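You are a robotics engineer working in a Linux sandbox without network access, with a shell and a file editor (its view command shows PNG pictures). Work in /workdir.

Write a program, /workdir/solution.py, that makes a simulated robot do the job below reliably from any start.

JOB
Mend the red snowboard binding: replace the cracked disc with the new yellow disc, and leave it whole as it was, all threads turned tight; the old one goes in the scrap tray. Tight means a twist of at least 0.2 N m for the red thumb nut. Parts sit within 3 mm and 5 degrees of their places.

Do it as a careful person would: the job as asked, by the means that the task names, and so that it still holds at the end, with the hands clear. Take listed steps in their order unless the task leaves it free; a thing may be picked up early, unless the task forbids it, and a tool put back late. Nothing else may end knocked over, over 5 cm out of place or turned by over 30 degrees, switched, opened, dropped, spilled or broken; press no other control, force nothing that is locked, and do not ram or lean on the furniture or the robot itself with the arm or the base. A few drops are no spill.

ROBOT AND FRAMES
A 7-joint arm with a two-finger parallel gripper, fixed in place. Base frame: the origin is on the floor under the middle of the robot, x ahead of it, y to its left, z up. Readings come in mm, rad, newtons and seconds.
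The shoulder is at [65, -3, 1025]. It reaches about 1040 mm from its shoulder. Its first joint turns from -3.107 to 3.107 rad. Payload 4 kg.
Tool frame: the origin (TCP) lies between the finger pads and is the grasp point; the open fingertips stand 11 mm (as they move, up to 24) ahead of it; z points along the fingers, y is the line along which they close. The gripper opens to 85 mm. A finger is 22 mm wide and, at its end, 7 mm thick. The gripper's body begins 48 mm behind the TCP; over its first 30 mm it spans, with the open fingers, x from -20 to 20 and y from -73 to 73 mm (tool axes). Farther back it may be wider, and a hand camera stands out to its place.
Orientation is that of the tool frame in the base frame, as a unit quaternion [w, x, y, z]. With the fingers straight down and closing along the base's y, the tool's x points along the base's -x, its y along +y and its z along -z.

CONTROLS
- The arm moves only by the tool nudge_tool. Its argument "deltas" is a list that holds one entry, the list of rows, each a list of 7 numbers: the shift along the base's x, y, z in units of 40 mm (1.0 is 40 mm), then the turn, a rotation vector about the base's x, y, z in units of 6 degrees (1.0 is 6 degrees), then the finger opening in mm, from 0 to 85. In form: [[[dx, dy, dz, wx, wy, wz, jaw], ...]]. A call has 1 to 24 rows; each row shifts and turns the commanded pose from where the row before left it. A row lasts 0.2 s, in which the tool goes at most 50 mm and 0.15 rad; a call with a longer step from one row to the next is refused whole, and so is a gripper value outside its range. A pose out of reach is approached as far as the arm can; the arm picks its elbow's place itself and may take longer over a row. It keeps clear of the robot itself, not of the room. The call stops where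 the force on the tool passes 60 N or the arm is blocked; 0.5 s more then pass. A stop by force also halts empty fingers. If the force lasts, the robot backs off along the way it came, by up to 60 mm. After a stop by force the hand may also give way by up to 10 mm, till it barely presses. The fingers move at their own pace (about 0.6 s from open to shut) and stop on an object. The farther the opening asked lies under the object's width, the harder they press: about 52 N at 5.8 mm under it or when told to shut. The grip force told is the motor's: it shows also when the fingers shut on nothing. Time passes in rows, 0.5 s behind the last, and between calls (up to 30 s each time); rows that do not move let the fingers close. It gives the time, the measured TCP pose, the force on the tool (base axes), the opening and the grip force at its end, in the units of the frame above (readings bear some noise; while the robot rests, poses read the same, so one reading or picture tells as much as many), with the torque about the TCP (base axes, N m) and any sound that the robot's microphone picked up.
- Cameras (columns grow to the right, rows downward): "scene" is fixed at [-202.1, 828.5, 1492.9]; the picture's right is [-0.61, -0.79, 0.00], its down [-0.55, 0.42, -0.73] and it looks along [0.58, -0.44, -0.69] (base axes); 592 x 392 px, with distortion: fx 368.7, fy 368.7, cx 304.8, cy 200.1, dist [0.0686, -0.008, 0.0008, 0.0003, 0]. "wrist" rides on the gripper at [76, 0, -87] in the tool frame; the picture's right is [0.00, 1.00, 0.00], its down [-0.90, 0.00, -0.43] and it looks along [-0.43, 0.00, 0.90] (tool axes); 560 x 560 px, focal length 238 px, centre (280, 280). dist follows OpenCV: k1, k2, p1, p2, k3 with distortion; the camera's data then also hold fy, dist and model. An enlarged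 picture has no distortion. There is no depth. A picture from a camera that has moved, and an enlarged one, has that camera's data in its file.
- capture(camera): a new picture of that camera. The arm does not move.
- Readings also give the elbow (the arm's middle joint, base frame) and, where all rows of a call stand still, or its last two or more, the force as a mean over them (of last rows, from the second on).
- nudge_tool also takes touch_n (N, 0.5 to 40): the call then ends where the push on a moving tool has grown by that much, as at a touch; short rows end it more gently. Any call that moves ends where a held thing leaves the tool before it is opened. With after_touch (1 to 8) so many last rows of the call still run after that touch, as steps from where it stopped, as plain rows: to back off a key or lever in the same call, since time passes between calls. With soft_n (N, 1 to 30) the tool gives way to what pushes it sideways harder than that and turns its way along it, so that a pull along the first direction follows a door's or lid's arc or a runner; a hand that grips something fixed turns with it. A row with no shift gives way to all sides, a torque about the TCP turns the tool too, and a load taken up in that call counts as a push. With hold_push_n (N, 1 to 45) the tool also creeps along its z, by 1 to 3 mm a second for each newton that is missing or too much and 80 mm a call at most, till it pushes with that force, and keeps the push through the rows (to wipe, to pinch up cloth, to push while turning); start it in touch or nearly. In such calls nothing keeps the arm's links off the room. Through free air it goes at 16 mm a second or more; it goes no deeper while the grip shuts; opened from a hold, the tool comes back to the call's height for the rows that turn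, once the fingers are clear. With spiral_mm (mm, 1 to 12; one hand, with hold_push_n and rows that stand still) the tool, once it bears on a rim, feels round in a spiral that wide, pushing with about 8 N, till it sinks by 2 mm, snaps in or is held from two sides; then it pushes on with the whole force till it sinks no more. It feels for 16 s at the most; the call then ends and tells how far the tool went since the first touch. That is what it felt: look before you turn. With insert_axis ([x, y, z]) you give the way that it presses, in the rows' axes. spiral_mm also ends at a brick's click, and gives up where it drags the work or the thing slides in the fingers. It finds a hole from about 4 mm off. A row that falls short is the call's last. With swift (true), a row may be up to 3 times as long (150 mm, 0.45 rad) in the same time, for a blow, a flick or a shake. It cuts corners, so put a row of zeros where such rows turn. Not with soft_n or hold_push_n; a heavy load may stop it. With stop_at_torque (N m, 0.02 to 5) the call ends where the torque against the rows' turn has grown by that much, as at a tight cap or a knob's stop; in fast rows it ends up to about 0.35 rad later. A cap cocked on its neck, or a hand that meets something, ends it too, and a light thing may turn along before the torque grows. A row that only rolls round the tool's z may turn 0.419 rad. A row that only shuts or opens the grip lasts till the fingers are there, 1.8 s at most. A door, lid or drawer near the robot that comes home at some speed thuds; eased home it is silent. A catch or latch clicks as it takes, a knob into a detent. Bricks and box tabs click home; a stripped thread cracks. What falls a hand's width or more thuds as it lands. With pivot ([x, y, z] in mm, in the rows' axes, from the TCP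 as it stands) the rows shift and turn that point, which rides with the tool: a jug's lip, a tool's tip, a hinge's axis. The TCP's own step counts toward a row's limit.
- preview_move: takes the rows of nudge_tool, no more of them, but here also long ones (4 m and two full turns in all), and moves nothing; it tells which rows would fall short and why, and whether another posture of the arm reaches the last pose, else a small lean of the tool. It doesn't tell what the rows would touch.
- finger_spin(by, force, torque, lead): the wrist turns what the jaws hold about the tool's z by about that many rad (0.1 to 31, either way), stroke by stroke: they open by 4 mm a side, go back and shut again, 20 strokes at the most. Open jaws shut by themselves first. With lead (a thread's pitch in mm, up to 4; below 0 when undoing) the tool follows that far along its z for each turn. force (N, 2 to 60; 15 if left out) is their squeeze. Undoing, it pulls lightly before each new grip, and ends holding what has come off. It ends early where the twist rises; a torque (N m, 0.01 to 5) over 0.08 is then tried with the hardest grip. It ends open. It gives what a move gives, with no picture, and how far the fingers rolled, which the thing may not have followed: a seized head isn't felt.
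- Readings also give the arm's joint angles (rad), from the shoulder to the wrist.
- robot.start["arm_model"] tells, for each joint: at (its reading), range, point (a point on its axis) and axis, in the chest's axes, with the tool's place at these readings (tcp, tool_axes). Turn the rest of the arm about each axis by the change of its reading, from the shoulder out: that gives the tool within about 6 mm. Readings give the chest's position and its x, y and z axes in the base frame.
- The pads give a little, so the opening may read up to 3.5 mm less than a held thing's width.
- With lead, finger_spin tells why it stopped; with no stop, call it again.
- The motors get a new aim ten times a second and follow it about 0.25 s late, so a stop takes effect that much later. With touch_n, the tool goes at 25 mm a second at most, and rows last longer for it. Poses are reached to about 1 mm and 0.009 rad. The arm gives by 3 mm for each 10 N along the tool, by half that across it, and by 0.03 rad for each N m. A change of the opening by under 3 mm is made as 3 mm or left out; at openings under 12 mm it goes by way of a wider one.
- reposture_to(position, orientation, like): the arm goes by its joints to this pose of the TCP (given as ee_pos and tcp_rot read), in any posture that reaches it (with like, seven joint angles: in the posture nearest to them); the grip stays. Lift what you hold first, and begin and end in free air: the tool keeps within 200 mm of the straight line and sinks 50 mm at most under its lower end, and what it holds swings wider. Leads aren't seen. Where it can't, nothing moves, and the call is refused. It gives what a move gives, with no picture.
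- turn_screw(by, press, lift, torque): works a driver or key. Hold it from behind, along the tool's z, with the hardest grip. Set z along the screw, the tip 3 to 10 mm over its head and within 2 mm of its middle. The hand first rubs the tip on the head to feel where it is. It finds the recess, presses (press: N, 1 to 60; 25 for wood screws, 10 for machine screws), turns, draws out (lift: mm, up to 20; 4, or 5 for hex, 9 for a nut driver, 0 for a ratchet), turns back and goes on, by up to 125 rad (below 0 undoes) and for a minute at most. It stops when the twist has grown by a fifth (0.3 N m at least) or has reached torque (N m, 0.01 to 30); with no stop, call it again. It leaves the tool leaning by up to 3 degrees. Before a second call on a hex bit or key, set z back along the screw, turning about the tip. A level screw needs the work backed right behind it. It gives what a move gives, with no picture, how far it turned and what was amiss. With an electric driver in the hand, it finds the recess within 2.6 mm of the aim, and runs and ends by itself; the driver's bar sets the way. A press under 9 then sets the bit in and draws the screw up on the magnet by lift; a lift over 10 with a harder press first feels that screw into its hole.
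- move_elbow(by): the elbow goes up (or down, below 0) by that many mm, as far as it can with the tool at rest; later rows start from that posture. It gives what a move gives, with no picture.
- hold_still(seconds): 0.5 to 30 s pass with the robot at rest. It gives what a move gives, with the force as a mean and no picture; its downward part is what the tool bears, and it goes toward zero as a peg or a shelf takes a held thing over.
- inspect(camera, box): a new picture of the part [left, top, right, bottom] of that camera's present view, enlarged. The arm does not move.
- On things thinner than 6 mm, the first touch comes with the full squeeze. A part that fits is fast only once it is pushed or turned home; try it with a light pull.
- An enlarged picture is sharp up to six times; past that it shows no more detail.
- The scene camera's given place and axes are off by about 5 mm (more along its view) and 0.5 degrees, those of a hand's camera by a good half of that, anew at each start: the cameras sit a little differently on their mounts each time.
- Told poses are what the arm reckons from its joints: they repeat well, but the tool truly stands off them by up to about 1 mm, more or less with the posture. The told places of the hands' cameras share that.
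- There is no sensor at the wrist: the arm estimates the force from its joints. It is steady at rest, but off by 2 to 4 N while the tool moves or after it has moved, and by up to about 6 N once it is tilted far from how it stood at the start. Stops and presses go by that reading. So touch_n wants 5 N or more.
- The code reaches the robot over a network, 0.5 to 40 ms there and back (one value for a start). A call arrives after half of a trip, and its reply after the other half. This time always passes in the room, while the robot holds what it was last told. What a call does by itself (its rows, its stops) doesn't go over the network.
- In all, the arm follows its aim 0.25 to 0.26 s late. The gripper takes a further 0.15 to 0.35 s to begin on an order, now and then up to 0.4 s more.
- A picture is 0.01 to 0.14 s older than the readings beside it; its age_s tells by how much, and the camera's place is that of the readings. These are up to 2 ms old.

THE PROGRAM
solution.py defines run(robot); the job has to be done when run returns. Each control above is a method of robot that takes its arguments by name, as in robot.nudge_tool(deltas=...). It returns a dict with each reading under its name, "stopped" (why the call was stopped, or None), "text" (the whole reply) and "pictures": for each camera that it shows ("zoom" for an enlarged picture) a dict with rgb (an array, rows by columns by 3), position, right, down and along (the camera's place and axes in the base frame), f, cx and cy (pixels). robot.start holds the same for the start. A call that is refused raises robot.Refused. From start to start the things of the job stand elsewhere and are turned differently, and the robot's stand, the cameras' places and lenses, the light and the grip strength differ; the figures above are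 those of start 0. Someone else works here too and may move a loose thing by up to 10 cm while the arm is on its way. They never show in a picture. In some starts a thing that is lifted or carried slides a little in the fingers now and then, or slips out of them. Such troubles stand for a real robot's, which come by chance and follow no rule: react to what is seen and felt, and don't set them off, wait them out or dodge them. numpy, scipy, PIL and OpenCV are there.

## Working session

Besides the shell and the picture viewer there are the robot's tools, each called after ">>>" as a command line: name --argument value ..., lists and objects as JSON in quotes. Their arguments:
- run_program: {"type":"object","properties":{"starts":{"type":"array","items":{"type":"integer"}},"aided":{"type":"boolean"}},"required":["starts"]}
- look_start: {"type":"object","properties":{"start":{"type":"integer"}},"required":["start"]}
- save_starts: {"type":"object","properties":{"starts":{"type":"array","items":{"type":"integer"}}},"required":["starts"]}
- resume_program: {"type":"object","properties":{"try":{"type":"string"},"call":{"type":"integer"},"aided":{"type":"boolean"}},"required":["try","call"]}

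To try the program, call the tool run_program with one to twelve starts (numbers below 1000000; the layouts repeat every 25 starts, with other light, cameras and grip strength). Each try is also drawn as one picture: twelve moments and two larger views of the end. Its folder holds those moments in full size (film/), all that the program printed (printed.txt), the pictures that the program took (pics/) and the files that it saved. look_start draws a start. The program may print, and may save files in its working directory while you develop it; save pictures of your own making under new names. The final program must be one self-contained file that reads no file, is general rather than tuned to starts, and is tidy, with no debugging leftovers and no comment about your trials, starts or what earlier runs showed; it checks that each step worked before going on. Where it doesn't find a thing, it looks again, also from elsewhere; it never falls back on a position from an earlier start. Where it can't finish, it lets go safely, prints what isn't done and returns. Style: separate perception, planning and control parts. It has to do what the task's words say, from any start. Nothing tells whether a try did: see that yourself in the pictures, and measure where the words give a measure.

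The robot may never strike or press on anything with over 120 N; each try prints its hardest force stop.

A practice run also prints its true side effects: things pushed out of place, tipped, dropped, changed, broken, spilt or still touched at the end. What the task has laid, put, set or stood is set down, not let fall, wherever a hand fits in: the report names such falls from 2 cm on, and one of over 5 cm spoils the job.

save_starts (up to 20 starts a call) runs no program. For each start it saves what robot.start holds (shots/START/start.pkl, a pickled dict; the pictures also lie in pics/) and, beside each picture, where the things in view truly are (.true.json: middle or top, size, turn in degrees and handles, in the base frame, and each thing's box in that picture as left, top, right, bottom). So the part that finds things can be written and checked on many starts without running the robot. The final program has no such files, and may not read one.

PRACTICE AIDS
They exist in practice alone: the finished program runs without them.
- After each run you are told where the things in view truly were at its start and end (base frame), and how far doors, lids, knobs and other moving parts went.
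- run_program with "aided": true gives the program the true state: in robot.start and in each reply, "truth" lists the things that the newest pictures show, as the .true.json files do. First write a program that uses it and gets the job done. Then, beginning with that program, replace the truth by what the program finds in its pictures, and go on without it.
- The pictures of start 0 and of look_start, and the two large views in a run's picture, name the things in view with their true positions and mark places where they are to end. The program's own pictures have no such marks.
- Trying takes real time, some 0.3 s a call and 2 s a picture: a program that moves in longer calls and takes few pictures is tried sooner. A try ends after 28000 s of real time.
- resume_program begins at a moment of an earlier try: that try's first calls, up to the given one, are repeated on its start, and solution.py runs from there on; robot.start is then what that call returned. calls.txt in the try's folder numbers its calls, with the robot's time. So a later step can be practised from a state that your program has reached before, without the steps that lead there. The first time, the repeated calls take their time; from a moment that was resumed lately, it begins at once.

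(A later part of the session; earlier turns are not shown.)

```bash
cd /workdir; cat src/h_job.py
```

```text
# ================================================================ control: looking, holding and carrying

BENCH_LEVEL = 770.0     # a first guess; the pictures and a touch tell the true height
LOOKOUTS = [(60, 380), (130, 170), (0, 0), (130, -180), (-110, -180), (-110, 170), (100, 560), (0, -400)]
STRAIGHT_ON = [(0, -5), (0, -20), (0, 10), (40, 25), (-40, 25)]
FROM_ASIDE = np.array([(sign * side, pitch) for side, pitch in (
    (55, -20), (55, 15), (100, -20), (40, 25), (10, -30), (100, 20), (55, -38), (55, 38), (10, 10)
) for sign in (1, -1)])


def on_table(points):
    return (points[..., 0] > -200) & (points[..., 0] < 340) & (points[..., 1] > -500) & (points[..., 1] < 650)


class Worker:
    """Finds parts, takes them, carries them and sets them down, and deals with what goes wrong in that."""

    def __init__(self, robot):
        self.arm, self.bench = Arm(robot), Bench()
        self.reach, self.eyes = self.arm.reach, Eyes(self.arm)
        self.planner = Planner(self.bench, self.reach)
        self.load = self.grip = self.hold = self.source = None

    # ---------------------------------------------------------------- moving

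    def go(self, goal, jaw=None):
        """Take the tool to a pose, over whatever lies between; an empty hand opens to `jaw` on the way."""
        if jaw is not None and not self.load:
            self.arm.jaw = jaw
        if self.arm.is_tangled or not self.arm.can_travel(self.way_to(goal)):
            self.arm.travel(self.way_to(self.reach.haven(self.arm.aim)), 25)
            self.arm.untangle()
        self.arm.travel(self.way_to(goal), 25 if self.load else 36)
        self.follow()
        if not within(self.arm.tool, goal, 10, 6):
            raise Trouble("the arm does not get where it has to go")

    def way_to(self, goal):
        jaws = self.arm.width, self.arm.width if self.load else self.arm.jaw
        return self.planner.way(self.arm.aim, goal, jaws, self.load, self.hold)

    def follow(self):
        """Check that the load is still in the fingers, and note where that puts it."""
        if self.load:
            self.load.pose = self.arm.tool @ inv(self.hold)
            if self.arm.width < max(self.grip.width - 12, 2.5):
                raise Slipped

    def face(self, point, distance, angles=STRAIGHT_ON):
        """Aim the hand camera at a point, if the arm can."""
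        tool = next(self.planner.viewpoints(self.eyes.mount, np.array(point, float), distance, angles, self.load), None)
        if tool is not None:
            self.go(tool, 85)
        return tool is not None

    def touch(self, point, doubt):
        """How far over a point the surface lies, felt with the shut fingers from `doubt` above."""
        tool = raised(hand_pose(point, lean_and_facing(self.arm.aim)[1]), tip_reach(0))
        self.go(raised(tool, doubt), 0)
        for _ in range(3):
            self.arm.feel(raised(tool, -0.55 * doubt))
            height = self.arm.tool[2, 3] - tool[2, 3]
            if height < doubt / 2:
                break
        self.arm.move(raised(self.arm.tool, 30))
        return height

    # ---------------------------------------------------------------- the first look

    def survey(self):
        """Find the binding, make it the frame of all that follows, and calibrate the hand camera on it."""
        whole = joined([(part.mesh, part.pose) for part in self.bench.binding])
        self.arm.reframe(self.spot_binding(whole))
        self.arm.travel([raised(self.arm.aim, max(260 - self.arm.aim[2, 3], 0))], 36)
        side, views = np.sign(self.reach.twist(self.arm.aim)) or 1, []
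        for turn, distance, pitch in ((100 * side, 280, -5), (0, 240, -20), (-100 * side, 260, -5)):
            if not self.face((0, 0, 40), distance, [(turn, pitch), (turn, -5), (0.7 * turn, 5)]):
                raise Trouble("the binding is out of reach")
            views.append(self.eyes.wrist(whole.points, 12 if views else 50))
            if len(views) == 1:
                self.reframe(recognise(views, whole, RED, [], whole.middle, [rot_z(yaw) for yaw in (-8, 0, 8)],
                                       [30, 30, 30, 0.05, 0.05, 9])[0], views)
        self.calibrate(whole, views, 0, 20)
        self.calibrate(whole, views, self.touch((0, -120, 0), 40), 0.01)
        self.eyes.balance = grey_balance(views, [(whole, HOME)])

    def spot_binding(self, whole):
        """The binding's rough pose, from the scene camera or else from a sweep of the hand camera."""
        def in_reach(points):
            return np.linalg.norm(points[..., :2] - self.reach.post[:2], axis=-1) < 900

        pose = find_binding(self.eyes.scene(), whole, BENCH_LEVEL, in_reach)
        first = self.reach.outward(self.arm.tool[:3, 3])
        for swing in (0, 25, 50, 25, 0, -25, -50):
            if pose is not None:
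                return pose
            point = apply(shift(*self.reach.post[:2]) @ rot_z(first + swing), (560, 0, BENCH_LEVEL))
            self.arm.travel(list(self.reach.viewpoints(self.eyes.mount, point, 450, [(0, 10), (0, -5)]))[:1], 36)
            pose = find_binding(self.eyes.wrist(), whole, BENCH_LEVEL, in_reach)
        raise Trouble("the red binding is nowhere to be seen")

    def reframe(self, frame, views):
        self.arm.reframe(frame)
        for view in views:
            view.pose, view.tool = inv(frame) @ view.pose, inv(frame) @ view.tool

    def calibrate(self, whole, views, level, doubt):
        pose, agreement, correction = fit(views, whole, shift(0, 0, level), [], [20, 20, doubt, 0.05, 0.05, 5], 10,
                                          pivot=shift(0, 0, level), camera_spread=MOUNT_ERROR)
        if agreement < SURE:
            raise Trouble("the red binding does not look as it should")
        self.eyes.mount = self.eyes.mount @ correction
        self.reframe(shift(*pose[:3, 3]) @ rot_z(heading(pose[:3, 0])), views)

    # ---------------------------------------------------------------- finding parts

    def confirm(self, part):
        """Look from here whether a part lies about where it was; if so, note its exact pose."""
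        view, others = self.eyes.wrist(apply(part.pose, part.mesh.points), 20), self.bench.bodies(part)
        pose, agreement, _ = fit([view], part.mesh, part.pose, others, ON_LEVEL, min(part.mesh.radius / 3, 9))
        if agreement > SURE:
            part.note(pose, part.pose)
        return agreement > SURE

    def look_at(self, part):
        return self.face(part.middle, 170 + part.mesh.radius) and self.confirm(part)

    def locate(self, part):
        """Look at a part where it should be, and search for it if it is not there."""
        if not self.look_at(part):
            self.search(part)

    def sweep(self, part):
        """Look over the table, first where a part was last; yields the spots that have its colour."""
        last, tried = np.array(LOOKOUTS[0]) if part.pose is None else part.middle[:2], []
        part.pose, part.fast = None, False
        for place in [None] * bool(self.load) + [last] + sorted(LOOKOUTS, key=lambda place: length(last - place)):
            if place is None or self.face((*place, 0), 360):
                view, others = self.eyes.wrist(), self.bench.bodies()
                points = [first_met(view, others, point)
                          for point in spots(view, part.mesh, part.material, others, -10, on_table)]
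                for point in sorted(points, key=lambda point: length(point[:2] - last) // 220):
                    if all(length(point - other) > 15 for other in tried):
                        tried.append(point)
                        yield point

    def find_tray(self):
        tray = self.bench.tray
        for point in self.sweep(tray):
            view = self.eyes.wrist([point], 1.5 * tray.mesh.radius)
            pose, agreement = recognise([view], tray.mesh, PALE, self.bench.bodies(), point, yaws(180),
                                        ON_LEVEL, TABLE + tray.mesh.middle[2])
            if agreement > SURE and on_table(pose[:3, 3]):
                tray.pose = pose
                return
        raise Trouble("the scrap tray is nowhere to be found")

    def search(self, part):
        """Find a part anew."""
        last = HOME if part.pose is None else part.pose
        if not any(self.examine(part, point) for point in self.sweep(part)):
            raise Trouble(f"the {part.name} is nowhere to be found")
        part.note(part.pose, last)

    def examine(self, part, point):
        """Look at a spot from two sides and see whether the part lies there."""
        views, angles = [], FROM_ASIDE * (-1 if self.reach.twist(self.arm.aim) < 0 else 1, 1)
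        for tool in self.planner.two_viewpoints(self.eyes.mount, point, 190 + part.mesh.radius, angles, self.load):
            self.go(tool, 85)
            views.append(self.eyes.wrist([point], 1.3 * part.mesh.radius + 20))
        if not views:
            return False
        pose, agreement = identify(views, part.mesh, part.material, self.bench.bodies(), point)
        part.pose = pose if agreement > SURE else None
        return agreement > SURE

    def sight_load(self):
        """See how the load sits in the fingers now; returns whether it was seen there."""
        part, error = self.load, HOME
        if part.sighting and within(part.sighting[0], self.hold, 15, 12):
            error = part.sighting[1]
        view = self.eyes.wrist(apply(part.pose, part.mesh.points))
        self.follow()
        pose, agreement = find_in_hand(view, part.mesh, part.pose @ error, self.bench.bodies(part))
        if agreement > SURE_IN_HAND:
            self.hold = error @ inv(pose) @ view.tool
            self.follow()
        return agreement > SURE_IN_HAND

    def learn_sighting(self):
        """While the load still sits in its place, see how far a fit from this side is off."""
        part = self.load
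        view = self.eyes.wrist(apply(part.pose, part.mesh.points))
        pose, agreement = find_in_hand(view, part.mesh, part.pose, self.bench.bodies(part))
        if agreement > SURE_IN_HAND:
            part.sighting = self.hold, inv(part.pose) @ pose

    # ---------------------------------------------------------------- taking and setting down

    def take(self, part, transfer):
        """Shut the fingers on a part; False if it is not where the transfer was planned for."""
        grip, planned = transfer.grip, part.pose
        self.go(backed(part.pose @ grip.pose, STAND_OFF), grip.opening)
        if not part.fast:
            if not self.confirm(part):
                self.search(part)
            if not within(part.pose, planned, 8, 8, grip.pose[:3, 3]):
                return False
            self.go(backed(part.pose @ grip.pose, STAND_OFF), grip.opening)
        tool = part.pose @ grip.pose
        self.arm.settle(backed(tool, 35))
        if self.arm.feel(tool, 9) < 3 or self.arm.feel(tool, 12) < 3:
            self.arm.set_jaw(0)
            self.arm.rest()
            if abs(self.arm.width - grip.width) < 4 and self.arm.width > 2.5:
                self.load, self.grip, self.hold, self.source = part, grip, inv(part.pose) @ self.arm.tool, part.pose
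                return True
        self.let_go(grip.opening)
        part.mistrust(grip)
        self.search(part)
        return False

    def let_go(self, opening):
        self.load = None
        self.arm.ease()
        self.arm.set_jaw(opening)
        self.arm.move(backed(self.arm.aim, STAND_OFF), 15)

    def hover(self, goal, height):
        """Hold the load exactly over a goal, however it may have slid on the way."""
        self.go(raised(goal, height + self.load.slack - 3) @ self.hold)
        for _ in range(4):
            self.sight_load()
            if within(self.load.pose, raised(goal, height), 0.6, 0.5, self.load.mesh.middle):
                break
            if self.arm.feel(raised(goal, height) @ self.hold, 10) < 3:
                self.arm.settle(raised(goal, height) @ self.hold)
            self.follow()

    def set_down(self, goal):
        """Lower the load till it stands and let go; returns whether it stays so."""
        part = self.load
        self.go(raised(goal, part.slack + 3) @ self.hold)
        self.sight_load()
        self.arm.feel(raised(goal, 8) @ self.hold, 10)
        for _ in range(3):
            self.arm.feel(raised(goal, -6) @ self.hold, 6)
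            self.follow()
            if part.height_over(goal) < 4:
                part.pose = goal
                break
        self.let_go(self.grip.opening)
        if not self.confirm(part):
            self.locate(part)
        return within(part.pose, goal, 12, 12, part.mesh.middle)

    def lower_into(self, goal):
        """Feel the load into what takes it; returns whether it went in."""
        for _ in range(2):
            gap = self.arm.feel(raised(goal, -5) @ self.hold) - 5
            if gap < 3.5:
                break
        if gap > 3.5:
            self.arm.rest(5, hold_push_n=10, spiral_mm=3.5, insert_axis=[0, 0, -1])
            self.arm.ease()
        self.follow()
        return self.load.height_over(goal) < 3.5

    def click_home(self, goal):
        """Press the load into its place; returns whether it clicked."""
        part = self.load
        for yaw in (0, 0, 1.5, -1.5, 0):
            self.hover(about(apply(goal, part.mesh.middle), rot_z(yaw)) @ goal, part.entry + 4)
            self.arm.sounds.clear()
            if self.lower_into(goal) and self.arm.press():
                part.pose, part.fast = goal, True
                self.let_go(self.grip.opening)
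                return True
            self.arm.move(raised(self.arm.tool, part.entry + 6), 5)
        return self.put_aside()

    def carry_on(self, goals):
        """The goal to which the load can be brought most easily as it is held now, or None."""
        grip = self.grip._replace(pose=self.hold)
        transfer = self.planner.transfer(self.load, self.load.pose, goals, [grip], held=True)
        return transfer and transfer.goal

    def put_aside(self):
        """Set the load down in a free place, or else where it was taken from."""
        goal = self.carry_on(self.planner.stands(self.load))
        self.set_down(self.source if goal is None else goal)
        return False

    def bring(self, part, goals, finish, free=None):
        """Take a part, `free` it and do `finish` with it at one of the goals; begin anew as often as that fails."""
        for _ in range(10):
            direct = self.planner.transfer(part, part.pose, goals, part.grips)
            transfer = direct or self.planner.stopover(part, goals)
            if (transfer is None or self.planner.would_hook(part)) and self.make_room(part):
                continue
            if transfer is None:
                raise Trouble(f"the {part.name} lies where the hand cannot take it")
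            try:
                if self.take(part, transfer) and (free or self.lift)(part):
                    if (finish if direct else self.set_down)(transfer.goal) and direct:
                        return
            except Slipped:
                part.pose = self.arm.tool @ inv(self.hold)
                self.let_go(self.grip.opening)
                self.search(part)
        raise Trouble(f"the {part.name} could not be brought to its place")

    def make_room(self, part):
        """Move away the nearest loose part that may be in the way; returns whether there was one."""
        for other in self.bench.neighbours(part):
            away = self.planner.refuges(other, part)
            if self.planner.transfer(other, other.pose, away, other.grips):
                self.bring(other, away, self.set_down)
                return True
        return False

    def lift(self, part):
        """Draw the load straight up out of whatever holds it; returns whether it came."""
        if part.fast:
            self.learn_sighting()
        start, rise, pace = self.arm.aim, 12, 6
        if part.is_over_home():
            rise, pace = max(max(part.entry + 4, 19) - part.height_over(part.home), rise), 3
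        self.arm.sounds.clear()
        self.arm.move(raised(start, rise), pace)
        self.follow()
        risen = self.arm.tool[2, 3] > start[2, 3] + rise - 5
        if risen and (self.sight_load() or self.arm.heard("pop") or not part.fast):
            part.fast = False
            return True
        self.arm.ease()
        self.arm.feel(start)
        part.pose = start @ inv(self.hold)
        self.let_go(self.grip.opening)
        self.locate(part)
        return False

    def give_up(self):
        """Set down what is in the fingers and take the hand away."""
        try:
            if self.load:
                self.put_aside()
        except (Trouble, Slipped):
            if self.load:
                self.let_go(self.grip.opening)
        self.arm.move(raised(self.arm.tool, max(220 - self.arm.tool[2, 3], 0)), touch_n=15)


# ================================================================ control: the job

NUT_TORQUE = 0.35
NUT_GRIP = 26.0     # height of the TCP over the underside of a nut that is turned


class Job(Worker):
    """The steps of the repair."""

    def steps(self):
        bench = self.bench
        clipped = [bench.strap, bench.highback, bench.footbed]
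        yield "find the binding", self.survey
        yield "find the scrap tray", self.find_tray
        yield "find the yellow disc", partial(self.search, bench.new_disc)
        for part in clipped:
            yield f"take off the {part.name}", partial(self.bring, part, [part.park], self.set_down)
        yield "note how the baseplate lies", self.note_baseplate
        for nut in bench.nuts:
            yield "take off a thumb nut", partial(self.bring, nut, [nut.park], self.set_down, self.unscrew)
        yield "put the cracked disc in the scrap tray", self.scrap_old_disc
        yield "keep the baseplate in its place", self.straighten_baseplate
        yield "fit the yellow disc", partial(self.bring, bench.new_disc, [HOME, rot_z(180)], self.seat)
        yield "keep the baseplate straight", self.straighten_baseplate
        for nut in bench.nuts:
            homes = [nut.home @ turn for turn in yaws(360, 30)]
            yield "tighten a thumb nut", partial(self.bring, nut, homes, self.screw_on, self.unscrew)
        yield "see how the baseplate lies", self.measure_baseplate
        for part in reversed(clipped):
            yield f"click the {part.name} home", partial(self.refit, part)
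        yield "check the mended binding", self.check

    # ---------------------------------------------------------------- the baseplate, which is loose without the nuts

    def note_baseplate(self):
        """See how far a fit of the baseplate is off while it is still clamped."""
        plate = self.bench.baseplate
        self.locate(plate)
        plate.sighting, plate.pose = (HOME, plate.pose), HOME

    def measure_baseplate(self):
        plate = self.bench.baseplate
        self.locate(plate)
        plate.pose = plate.pose @ inv(plate.sighting[1])

    def straighten_baseplate(self):
        plate = self.bench.baseplate
        for _ in range(3):
            self.measure_baseplate()
            if within(plate.pose, HOME, 1.3, 2):
                return
            plate.fast = True
            self.bring(plate, [HOME], self.slide_to, lambda _: True)

    def slide_to(self, goal):
        self.arm.feel(goal @ self.hold, 15)
        self.follow()
        self.let_go(self.grip.opening)
        return True

    # ---------------------------------------------------------------- the nuts

    def unscrew(self, nut):
        """Turn the nut in the fingers off its stud, if it is on one, and lift it."""
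        if nut.is_over_home():
            self.hold = hand_pose((0, 0, NUT_GRIP), 0)
            for stroke in range(14):
                if stroke:
                    self.regrip(-WIDEST_TWIST)
                self.arm.roll_to(WIDEST_TWIST, 0.9)
                if (stroke > 4 or not nut.fast) and not self.arm.is_held_down():
                    break
            self.follow()
            nut.fast = False
        return self.lift(nut)

    def regrip(self, twist, point=None):
        """Open, roll back, and shut on the nut again, there or with the TCP at `point`."""
        self.arm.set_jaw(34)
        if point is not None:
            self.arm.settle(hand_pose(point, lean_and_facing(self.arm.aim)[1]))
        self.arm.roll_to(twist)
        self.arm.set_jaw(0)

    def start_thread(self, goal):
        """Set the nut on its stud and give it one stroke; returns whether the thread has taken it."""
        nut = self.load
        goal = goal @ rot_z(self.reach.outward(goal[:3, 3]) + WIDEST_TWIST - lean_and_facing(goal @ self.hold)[1])
        self.hover(goal, nut.entry + 5)
        for _ in range(2):
            if self.arm.feel(raised(goal, nut.entry - 3) @ self.hold, 6) < 6:
                break
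        start = raised(self.arm.aim, -1.5)
        self.arm.send([about(goal[:3, 3], rot_z(-angle)) @ start for angle in np.arange(0, 2 * WIDEST_TWIST + 1, 8)])
        return self.arm.is_held_down()

    def screw_on(self, goal):
        """Run the nut down its stud and tighten it; returns whether it got tight at the bottom."""
        nut = self.load
        if not any(self.start_thread(goal) for _ in range(3)):
            self.put_aside()
            nut.pose = nut.pose @ NUT_OVER      # its faces look alike, but only one takes the thread
            return False
        for stroke in range(6):
            self.regrip(WIDEST_TWIST, None if stroke else apply(goal, (0, 0, nut.entry - 0.5 + NUT_GRIP)))
            if self.arm.roll_to(-WIDEST_TWIST, -0.9, stop_at_torque=0.3):
                break
        tight = self.arm.tighten(NUT_TORQUE)
        nut.pose = goal
        self.let_go(self.grip.opening)
        nut.fast = tight and self.touch(apply(goal, (0, 0, NUT_HEIGHT)), 12) < 2
        if not nut.fast:
            self.locate(nut)
        return nut.fast

    # ---------------------------------------------------------------- the discs

    def scrap_old_disc(self):
        tray, disc = self.bench.tray, self.bench.old_disc
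        for _ in range(4):
            self.bring(disc, self.tray_places(), self.lay_in_tray)
            if not self.confirm(tray):
                self.find_tray()
            if length(disc.middle - tray.middle) < 32:
                return
        raise Trouble("the cracked disc does not stay in the scrap tray")

    def tray_places(self):
        return [self.bench.tray.pose @ shift(0, 0, 3.5) @ turn for turn in yaws(360, 30)]

    def lay_in_tray(self, goal):
        """Bring the load over the tray, follow the tray if it has been moved, and set the load down."""
        tray = self.bench.tray
        for _ in range(3):
            self.go(raised(goal, 38) @ self.hold)
            if not self.confirm(tray):
                self.find_tray()
            if length((tray.pose - goal)[:2, 3]) < 5:
                self.set_down(goal)
                return True
            goal = self.carry_on(self.tray_places())
            if goal is None:
                break
        self.put_aside()
        return True

    def seat(self, goal):
        """Put the disc over the studs; returns whether it lies flat in the baseplate."""
        disc = self.load
        for _ in range(4):
            self.hover(goal, disc.entry + 4)
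            if self.lower_into(goal):
                disc.pose = goal
                self.let_go(self.grip.opening)
                if not self.look_at(disc):
                    self.search(disc)
                seated = within(disc.pose, goal, 2.5, 4)
                disc.pose = goal if seated else disc.pose
                return seated
            self.arm.move(raised(self.arm.tool, 15))
        return self.put_aside()

    # ---------------------------------------------------------------- the parts that click in

    def refit(self, part):
        part.home = self.bench.baseplate.pose
        self.bring(part, [part.home], self.click_home)

    def check(self):
        """See that all stands as it should, with the hand well clear of it."""
        bench = self.bench
        for part in (bench.strap, bench.highback, bench.footbed):
            if not (self.look_at(part) and within(part.pose, HOME, 3, 5, part.mesh.middle)):
                raise Trouble(f"the {part.name} is not seen in its place")


def run(robot):
    job = Job(robot)
    steps = list(job.steps())
    for done, (_, step) in enumerate(steps):
        try:
            step()
        except (Trouble, robot.Refused) as trouble:
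            job.give_up()
            print(f"Stopped: {trouble}. Not done: " + "; ".join(name for name, _ in steps[done:]) + ".")
            return
    print("The binding is mended and the cracked disc lies in the scrap tray.")
```

```bash
cd /workdir; cat src/d_vision.py src/e_eyes.py
```

```text
# ================================================================ perception: pictures and model fits

HUES = {RED: 3, YELLOW: 4, BEIGE: 5, PALE: 6}


def hue_scores(rgb):
    """How red, yellow, beige and pale each pixel is, from 0 to 1."""
    r, g, b = np.moveaxis(rgb, -1, 0)
    red = (r - g - np.abs(g - b)) / (r + 25)
    yellow = (g - b - 0.6 * np.abs(r - g)) / (np.maximum(r, g) + 25)
    beige = np.minimum(yellow * 2.2, (0.42 - yellow) * 4)
    light = np.maximum(np.maximum(r, g), b)
    pale = np.minimum((np.minimum(np.minimum(r, g), b) / (light + 1) - 0.74) / 0.1, (light - 100) / 40)
    return np.clip(np.dstack([red / 0.45, (yellow - 0.1) / 0.25, beige / 0.35, pale]), 0, 1)


class View:
    """A picture with its pinhole camera; `tool` and `jaw` tell where the hand stood in it."""

    def __init__(self, picture, pose, balance=(1, 1, 1), tool=None, jaw=None):
        self.pose, self.tool, self.jaw = pose, tool, jaw
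        self.f = float(picture["f"])
        self.centre = np.array([picture["cx"], picture["cy"]], float) - 0.5
        rgb = np.asarray(picture["rgb"])[..., :3]
        if picture.get("dist") is not None:
            lens = np.array([[self.f, 0, self.centre[0]], [0, picture.get("fy", self.f), self.centre[1]], [0, 0, 1]])
            plain = lens.copy()
            plain[1, 1] = self.f
            rgb = cv2.undistort(rgb, lens, np.array(picture["dist"], float), None, plain)
        rgb = cv2.GaussianBlur(rgb.astype(np.float32), (0, 0), 0.6) * np.float32(balance)
        self.image = np.dstack([rgb, hue_scores(rgb)]).astype(np.float32)
        self.size = np.array(rgb.shape[1::-1])

    def hue(self, material):
        return self.image[..., HUES[material]]

    def pixels(self, local):
        """Pixels of points given in the camera's frame."""
        return local[..., :2] / np.maximum(local[..., 2:], 1e-3) * self.f + self.centre

    def project(self, points):
        return self.pixels(apply(inv(self.pose), points))

    def rays(self, pixels):
        flat = (np.asarray(pixels, float) - self.centre) / self.f
        return np.concatenate([flat, np.ones(flat.shape[:-1] + (1,))], -1)

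    def on_level(self, pixels, z):
        """Where the pixels' rays meet the level z."""
        rays = self.rays(pixels) @ self.pose[:3, :3].T
        return self.pose[:3, 3] + rays * (z - self.pose[2, 3]) / np.minimum(rays[..., 2:], -1e-3)

    def scale(self, point):
        """Pixels per mm at that point."""
        return self.f / max(apply(inv(self.pose), point)[2], 20)

    def holds(self, pixels, margin=0):
        return np.all((pixels >= margin) & (pixels <= self.size - 1 - margin), axis=-1)

    def sample(self, pixels):
        """Colour and hue scores at an array (n, m, 2) of pixel places."""
        where = np.asarray(pixels, np.float32)
        return np.dstack([cv2.remap(part, where, None, cv2.INTER_LINEAR, borderMode=cv2.BORDER_REPLICATE)
                          for part in (self.image[..., :3], self.image[..., 3:])])

    def hand(self):
        return [] if self.tool is None else [(hand_mesh(round(self.jaw), 1), self.tool)]


class Cover:
    """Tells which surface of a set of placed meshes a camera's rays meet first."""

    def __init__(self, view, bodies):
        corners, materials = [np.zeros((0, 3, 3))], [np.zeros(0, int)]
        for mesh, pose in bodies:
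            triangles = apply(inv(view.pose) @ pose, mesh.points)[mesh.faces]
            facing = np.linalg.det(triangles) < -1e-6
            corners.append(triangles[facing])
            materials.append(mesh.materials[facing])
        corners = np.concatenate(corners)
        self.view = view
        self.materials = np.append(np.concatenate(materials), OPEN_AIR)
        self.walls = np.cross(corners, np.roll(corners, -1, axis=1)).astype(np.float32)
        self.volumes = np.linalg.det(corners).astype(np.float32)

    def first(self, pixels):
        """Depth and material of the nearest surface at each pixel."""
        rays = self.view.rays(pixels).astype(np.float32)
        a, b, c = (rays @ self.walls[:, k].T for k in range(3))
        depth = np.full((len(rays), len(self.materials)), 1e6, np.float32)
        depth[:, -1] = 1e5
        row, face = np.nonzero((a <= 0) & (b <= 0) & (c <= 0))
        depth[row, face] = self.volumes[face] / np.minimum(a[row, face] + b[row, face] + c[row, face], -1e-6)
        nearest = depth.argmin(1)
        return depth[np.arange(len(rays)), nearest], self.materials[nearest]

    def chart(self, grid):
        """The material seen at each point of a grid of pixels."""
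        parts = np.array_split(grid.reshape(-1, 2), grid.size // 8000 + 1)
        return np.concatenate([self.first(part)[1] for part in parts]).reshape(grid.shape[:2])


class Outline:
    """Points on the visible contours of one placed mesh, and the picture's edges next to them."""

    def __init__(self, view, mesh, pose, cover, spacing=4.0):
        local = apply(inv(view.pose) @ pose, mesh.points)
        facing = np.linalg.det(local[mesh.faces]) < 0
        pair = facing[mesh.edge_faces]
        chosen = (pair[:, 0] != pair[:, 1]) & (local[mesh.edges, 2].min(1) > 15)
        edges = mesh.edges[chosen]
        faces = np.where(pair[chosen, 0], mesh.edge_faces[chosen, 0], mesh.edge_faces[chosen, 1])
        flat = view.pixels(local)
        along = flat[edges[:, 1]] - flat[edges[:, 0]]
        normals = unit(along[:, ::-1] * (1, -1))
        inward = flat[mesh.faces[faces]].mean(1) - flat[edges[:, 0]]
        normals *= np.where((normals * inward).sum(1) > 0, -1, 1)[:, None]
        ends = np.concatenate([[0], np.cumsum(np.minimum(np.linalg.norm(along, axis=1), 600))])
        marks = np.arange(spacing / 2, ends[-1], max(spacing, ends[-1] / 900))
        which = np.searchsorted(ends, marks) - 1
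        share = ((marks - ends[which]) / np.diff(ends)[which])[:, None]
        seen = local[edges[which, 0]] * (1 - share) + local[edges[which, 1]] * share
        pixels, normals = view.pixels(seen), normals[which]
        outside = cover.first(pixels + 2.5 * normals)
        keep = (view.holds(pixels, 4) & (cover.first(pixels)[0] > seen[:, 2] - 0.7)
                & (outside[1] != HAND) & (outside[1] != mesh.materials[faces[which]])
                & ((outside[0] > seen[:, 2] - 8) | (outside[1] == OPEN_AIR)))
        self.view, self.ends, self.share = view, edges[which][keep], share[keep]
        self.points = mesh.points[self.ends[:, 0]] * (1 - self.share) + mesh.points[self.ends[:, 1]] * self.share
        self.pixels, self.normals = pixels[keep], normals[keep]
        self.inside, self.outside = mesh.materials[faces[which]][keep], outside[1][keep]
        self.hued = np.isin(self.inside, list(HUES)) | np.isin(self.outside, list(HUES))
        self.hued &= ~np.isin(self.inside, (SLOT, METAL)) & (self.outside != METAL)
        self.found = np.zeros(len(self.points), bool)
        self.targets = self.pixels

    def search(self, reach):
        """Find each point's edge within `reach` pixels: by hue where a side has one, else by contrast."""
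        if not len(self.points):
            return self
        step = 0.5 if reach <= 8 else 1.0
        gap = 2
        offsets = np.arange(-round(reach / step) - 3 * gap, round(reach / step) + 3 * gap + 1) * step
        line = self.pixels[:, None] + self.normals[:, None] * offsets[:, None]
        across = self.normals[:, None, ::-1] * (1, -1)
        profile = sum(self.view.sample(line + k * across) for k in (-1.2, 0, 1.2)) / 3
        contrast = np.linalg.norm(profile[:, gap:-3 * gap, :3] - profile[:, 3 * gap:-gap, :3], axis=2)
        drop = profile[:, :-4 * gap] - profile[:, 4 * gap:]
        offsets = offsets[2 * gap:-2 * gap]
        strength = contrast / (25 + 0.3 * profile[:, 2 * gap:-2 * gap, :3].max(2))
        for side, sign in ((self.outside, -1), (self.inside, 1)):
            for material, channel in HUES.items():
                rows = self.hued & (side == material)
                strength[rows] = sign * drop[rows, :, channel]
        rows = np.arange(len(strength))
        best = (strength * np.exp(-0.5 * (offsets / reach) ** 2)).argmax(1)
        near = np.abs(offsets - offsets[best, None]) <= 1.6
        peak = np.where(near, contrast, 0).argmax(1)
        inner = np.clip(peak, 1, len(offsets) - 2)
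        before, top, after = (contrast[rows, inner + k] for k in (-1, 0, 1))
        fraction = np.clip(0.5 * (after - before) / np.maximum(2 * top - before - after, 1e-3), -1, 1)
        self.targets = self.pixels + self.normals * (offsets[inner] + fraction * step)[:, None]
        self.found = (strength[rows, best] > 0.2) & (peak == inner) & (self.hued | (reach <= 4))
        return self

    def misses(self, in_camera):
        """Pixel distances to the found edges if the mesh has this pose in the camera's frame."""
        return ((self.view.pixels(apply(in_camera, self.points)) - self.targets) * self.normals).sum(1)


def solve(residuals, values, spread, scale, rounds=3):
    """Robust Gauss-Newton; `spread` is how far each unknown is expected to lie from zero."""
    values, prior = np.array(values, float), np.diag(1 / np.square(spread))
    for _ in range(rounds):
        now = residuals(values)
        slopes = np.stack([(residuals(values + 0.01 * axis) - now) / 0.01 for axis in np.eye(len(values))], 1)
        weights = 1 / (1 + (now / scale) ** 2) / max(scale, 1.5) ** 2
        values -= np.linalg.solve(slopes.T @ (slopes * weights[:, None]) + prior,
                                  slopes.T @ (weights * now) + prior @ values)
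    return values


def fit(views, mesh, pose, others, spread, reach, pivot=None, camera_spread=None):
    """Move a mesh from `pose` until its outlines lie on the pictures' edges, up to `reach` mm away.

    `spread` tells how far it may shift and turn in the frame `pivot`; with `camera_spread` the
    views' camera is moved on its mount as well.  Gives the pose, the share of the outline that
    agrees, and the camera's correction.
    """
    pivot = shift(*apply(pose, mesh.middle)) if pivot is None else pivot
    relative, cameras = inv(pivot) @ pose, [view.pose for view in views]
    spread = np.concatenate([spread, camera_spread or []])
    values = np.zeros(len(spread))

    def split(values):
        return pivot @ screw(values[:6]) @ relative, screw(values[6:]) if camera_spread else HOME

    def misses(values):
        pose, mount = split(values)
        return np.concatenate([outline.misses(inv(camera @ mount) @ pose)[outline.found]
                               for outline, camera in zip(outlines, cameras)])

    reaches = [reach * 0.6 ** step for step in range(12) if reach * 0.6 ** step > 1] + [1, 1]
    for reach in reaches:
        outlines, widths = [], []
        for view in views:
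            widths.append(max(3.0, reach * view.scale(pivot[:3, 3])))
            cover = Cover(view, [(mesh, pose)] + others + view.hand())
            outlines.append(Outline(view, mesh, pose, cover).search(widths[-1]))
        if sum(outline.found.sum() for outline in outlines) < 12:
            return pose, 0.0, HOME
        values = solve(misses, values, spread, max(widths) / 4)
        pose, mount = split(values)
        for view, camera in zip(views, cameras):
            view.pose = camera @ mount
    agrees = [(outline.found & (np.abs(outline.misses(inv(view.pose) @ pose)) < width / 2))[outline.hued]
              for outline, view, width in zip(outlines, views, widths)]
    agrees = np.concatenate(agrees)
    return pose, float(agrees.sum() / (len(agrees) + 5)), mount


def pixel_grid(middle, pitch, count):
    steps = np.arange(-count, count + 1) * pitch
    return np.stack(np.meshgrid(middle[0] + steps, middle[1] + steps), -1)


def grown(mask, radius):
    disc = cv2.getStructuringElement(cv2.MORPH_ELLIPSE, (2 * radius + 1,) * 2)
    return cv2.dilate(mask.astype(np.uint8), disc).astype(np.float32)


def unexplained(view, material, others, grid, pitch):
    """On a grid of pixels: the hue that neither known things nor the hand account for, and where one can tell."""
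    chart = Cover(view, others + view.hand()).chart(grid)
    known = np.isin(chart, (material, HAND, SUN, DECK if material == PALE else SUN))
    clear = (1 - grown(known, 1)) * view.holds(grid)
    hue = cv2.GaussianBlur(view.hue(material), (0, 0), max(pitch / 2.5, 0.3))
    return cv2.remap(hue, grid.astype(np.float32), None, cv2.INTER_LINEAR) * clear, clear


def spots(view, mesh, material, others, level, allowed, count=6):
    """Points at about that level where the view shows most of the hue unexplained."""
    pitch = 3
    grid = pixel_grid(view.size / 2, pitch, view.size.max() // (2 * pitch))
    hue = unexplained(view, material, others, grid, pitch)[0]
    points = view.on_level(grid, level)
    hue = np.where(allowed(points) & (hue > 0.45), hue, 0)
    found = []
    for _ in range(count):
        row, column = np.unravel_index(cv2.GaussianBlur(hue, (0, 0), 3).argmax(), hue.shape)
        near = np.linalg.norm(points - points[row, column], axis=2) < 1.4 * mesh.radius
        if hue[near].sum() < 2:
            break
        found.append(np.average(points[near], axis=0, weights=hue[near]))
        hue[near] = 0
    return found


def first_met(view, bodies, point):
    """The point, or a place just over whatever known thing hides it from the camera."""
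    depth = Cover(view, bodies).first(view.project([point]))[0][0]
    local = apply(inv(view.pose), point)
    return apply(view.pose, local * min(1, (depth - 5) / local[2]))


class Matcher:
    """Slides the picture of a mesh over the hue that one view shows round a point."""

    def __init__(self, view, mesh, material, others, point):
        self.view, self.mesh, self.material, self.point = view, mesh, material, point
        self.pitch = max(1.25 * mesh.radius * view.scale(point) / 36, 0.7)
        self.count = int(1.25 * mesh.radius * view.scale(point) / self.pitch) + 4
        self.grid = pixel_grid(view.project(point), self.pitch, 2 * self.count)
        self.hue, self.clear = unexplained(view, material, others, self.grid, self.pitch)

    def best(self, turn):
        """For the mesh turned this way: the best likeness, 0 to 1, and the ray on which its middle then lies."""
        inner = slice(self.count, -self.count)
        pose = shift(*self.point) @ turn @ shift(*-self.mesh.middle)
        chart = Cover(self.view, [(self.mesh, pose)]).chart(self.grid[inner, inner])
        shape = cv2.GaussianBlur((chart == self.material).astype(np.float32), (0, 0), 0.6)
        shared, shown, round_it = (cv2.matchTemplate(image, template, cv2.TM_CCORR) for image, template in (
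            (self.hue, shape), (self.clear, shape), (self.hue, grown(chart != OPEN_AIR, 4))))
        likeness = 2 * shared / (0.75 * shown + 0.25 * shape.sum() + round_it + 3)
        row, column = np.unravel_index(likeness.argmax(), likeness.shape)
        ray = self.view.pose[:3, :3] @ self.view.rays(self.grid[row + self.count, column + self.count])
        return float(likeness[row, column]), unit(ray)


def guesses(views, mesh, material, others, point, turns, level=None):
    """Poses near a point for each of the turns, the likeliest first; `level` is the height of the mesh's middle."""
    matchers = [Matcher(view, mesh, material, others, point) for view in views]
    found = []
    for turn in turns:
        scores, rays = zip(*(matcher.best(turn) for matcher in matchers))
        across = [np.eye(3) - np.outer(ray, ray) for ray in rays]
        upright = np.diag([0, 0, 1e-3 if level is None else 1e3])
        pull = sum(plane @ view.pose[:3, 3] for plane, view in zip(across, views))
        middle = np.linalg.solve(sum(across) + upright, pull + upright @ (0, 0, point[2] if level is None else level))
        found.append((float(np.mean(scores)), shift(*middle) @ turn @ shift(*-mesh.middle)))
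    return sorted(found, key=lambda guess: -guess[0])
ON_LEVEL = [8, 8, 0.3, 0.3, 0.3, 8]
UPRIGHT = [10, 10, 10, 0.3, 0.3, 15]
ANYHOW = [10, 10, 10, 15, 15, 15]
IN_FINGERS = [6, 0.7, 6, 2, 8, 2]
ARM_ERROR = [1, 1, 1, 0.1, 0.1, 0.1]
MOUNT_ERROR = [3, 3, 8, 0.5, 0.5, 0.05]     # from above, a roll of the camera looks like a turn of the thing seen
CERTAIN, SURE, SURE_IN_HAND = 0.82, 0.7, 0.55     # shares of an outline that must agree


def recognise(views, mesh, material, others, point, turns, spread, level=None, tries=4):
    """The best pose of a mesh near a point, starting from the given turns, and how well it agrees."""
    poses = [fit(views, mesh, pose, others, spread, mesh.radius / 8 + 2)[0]
             for _, pose in guesses(views, mesh, material, others, point, turns, level)[:tries]]
    return max(((pose, agreement_of(views, mesh, pose, others)) for pose in poses), key=lambda found: found[1])


def agreement_of(views, mesh, pose, others):
    """How well the views that show a mesh agree with this pose, if each may be off as far as the arm can be."""
    shown = [view for view in views if is_in_sight(view, mesh, pose, others)]
    return float(np.mean([fit([view], mesh, pose, others, ARM_ERROR, 2.5)[1] for view in shown] or 0))


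def is_in_sight(view, mesh, pose, others):
    """Whether a fair part of a mesh in this pose lies in the picture and is not hidden by other things."""
    local = apply(inv(view.pose) @ pose, mesh.cloud[::len(mesh.cloud) // 200])
    pixels = view.pixels(local)
    return np.mean(view.holds(pixels) & (Cover(view, others + view.hand()).first(pixels)[0] > local[:, 2] - 2)) > 0.4


def recognise_anyhow(views, mesh, material, others, point):
    """Like `recognise`, for a thing that may have fallen over in any way."""
    def likeliest(turns, count, angle):
        poses = [pose for _, pose in guesses(views, mesh, material, others, point, turns)]
        poses.sort(key=partial(is_sunk, mesh))
        return distinct([shift(*-pose[:3, 3]) @ pose for pose in poses], count, angle)

    turns = all_turns()
    for keep, step in ((24, 12), (16, 8), (10, 5)):
        best = likeliest(turns, keep, 2 * step)
        turns = best + [spin(step * axis) @ turn for turn in best for axis in np.vstack([np.eye(3), -np.eye(3)])]
    pose, agreement = recognise(views, mesh, material, others, point, likeliest(turns, 8, 15), ANYHOW, tries=8)
    return pose, 0.0 if is_sunk(mesh, pose) else agreement


def identify(views, mesh, material, others, point):
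    """The pose of a loose thing near a point, and how well it agrees; in doubt it lies right side up."""
    evidence = views, mesh, material, others, point
    pose, agreement = recognise(*evidence, yaws(360, 8), UPRIGHT, tries=6)
    gap = heights_over_ground(mesh, pose).min()
    stands = -8 < gap < 2.5
    upright = raised(pose, -gap * stands), agreement
    if stands and agreement > CERTAIN:
        return upright
    fallen = recognise_anyhow(*evidence)
    lean = shift(*-fallen[0][:3, 3]) @ fallen[0] @ (HOME if tilt_of(fallen[0]) < 90 else DOWNWARD)
    leaning = recognise(*evidence, [lean @ turn for turn in yaws(360, 8)], ANYHOW)
    doubts = 0, 0.04, 0.04 if tilt_of(fallen[0]) < 135 else 0.09
    return max(zip((upright, leaning, fallen), doubts), key=lambda pair: pair[0][1] - pair[1])[0]


def heights_over_ground(mesh, pose):
    points = apply(pose, mesh.cloud[::10])
    return points[:, 2] - ground(points)


def is_sunk(mesh, pose):
    """Whether a mesh in this pose would lie in the board or the table rather than on them."""
    return np.mean(heights_over_ground(mesh, pose) < -12) > 0.15


def distinct(turns, count, angle):
    """The first so many turns that differ from each other by more than an angle."""
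    kept = []
    for turn in turns:
        if len(kept) < count and all(apart(turn, other)[1] > angle for other in kept):
            kept.append(turn)
    return kept


def find_binding(view, mesh, level, allowed):
    """The pose of the whole binding standing at about that level, or None."""
    found = [guesses([view], mesh, RED, [], point, yaws(360), level + mesh.middle[2])[0]
             for point in spots(view, mesh, RED, [], level + mesh.middle[2], allowed)]
    likeness, pose = max(found, key=lambda guess: guess[0], default=(0, None))
    return fit([view], mesh, pose, [], [20, 20, 10, 0.05, 0.05, 10], 15)[0] if likeness > 0.55 else None


def find_in_hand(view, mesh, pose, others):
    """The pose of a held mesh that may have slid and swung from `pose`, and how well it agrees."""
    best = (pose, 0.0)
    for swing in (0, 7, -7, 15, -15, 25, -25, 35, -35, 45, -45):
        for slide in (0, 7, 14, 21, 28):
            start = shift(0, 0, -slide) @ view.tool @ rot_y(swing) @ inv(view.tool) @ pose
            found = fit([view], mesh, start, others, IN_FINGERS, 5, pivot=view.tool)[:2]
            best = max(best, found, key=lambda found: found[1])
            if best[1] > SURE:
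                return best
    return best


def grey_balance(views, bodies):
    """Gains for red, green and blue that make the grey surfaces look grey."""
    colours = []
    for view in views:
        grid = pixel_grid(view.size / 2, 6, 45)
        colours.append(view.sample(grid)[Cover(view, bodies + view.hand()).chart(grid) == GREY, :3])
    grey = np.median(np.vstack(colours), axis=0)
    return grey.mean() / grey


def camera_pose(picture):
    pose = shift(*picture["position"])
    pose[:3, :3] = np.transpose([picture["right"], picture["down"], picture["along"]])
    return pose


class Eyes:
    """Takes pictures and knows where they were taken from."""

    def __init__(self, arm):
        self.arm, self.lens = arm, arm.robot.start["pictures"]["wrist"]
        self.mount = inv(arm.tool) @ camera_pose(self.lens)
        self.balance = np.ones(3)

    def scene(self):
        picture = self.arm.robot.capture(camera="scene")["pictures"]["scene"]
        return View(picture, inv(self.arm.frame) @ camera_pose(picture))

    def wrist(self, points=None, spare=12):
        """The hand camera's whole view, or an enlargement of the points with some mm to spare."""
        self.arm.rest(1)
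        camera = self.arm.tool @ self.mount
        if points is None:
            reply = self.arm.robot.capture(camera="wrist")
        else:
            reply = self.arm.robot.inspect(camera="wrist", box=self.box(apply(inv(camera), points), spare))
        picture = reply["pictures"]["wrist" if points is None else "zoom"]
        return View(picture, camera, self.balance, self.arm.tool, self.arm.width)

    def box(self, local, spare):
        """A square of the view round points given in the camera's frame."""
        size = min(np.shape(self.lens["rgb"])[:2])
        scale = self.lens["f"] / np.maximum(local[:, 2:], 30)
        pixels = local[:, :2] * scale + (self.lens["cx"], self.lens["cy"])
        low, high = np.clip((pixels - spare * scale).min(0), 0, size), np.clip((pixels + spare * scale).max(0), 0, size)
        side = int(np.clip((high - low).max(), size / 6, size - 2))
        corner = np.clip((low + high - side) / 2, 0, size - side).astype(int).tolist()
        return corner + [corner[0] + side, corner[1] + side]
```

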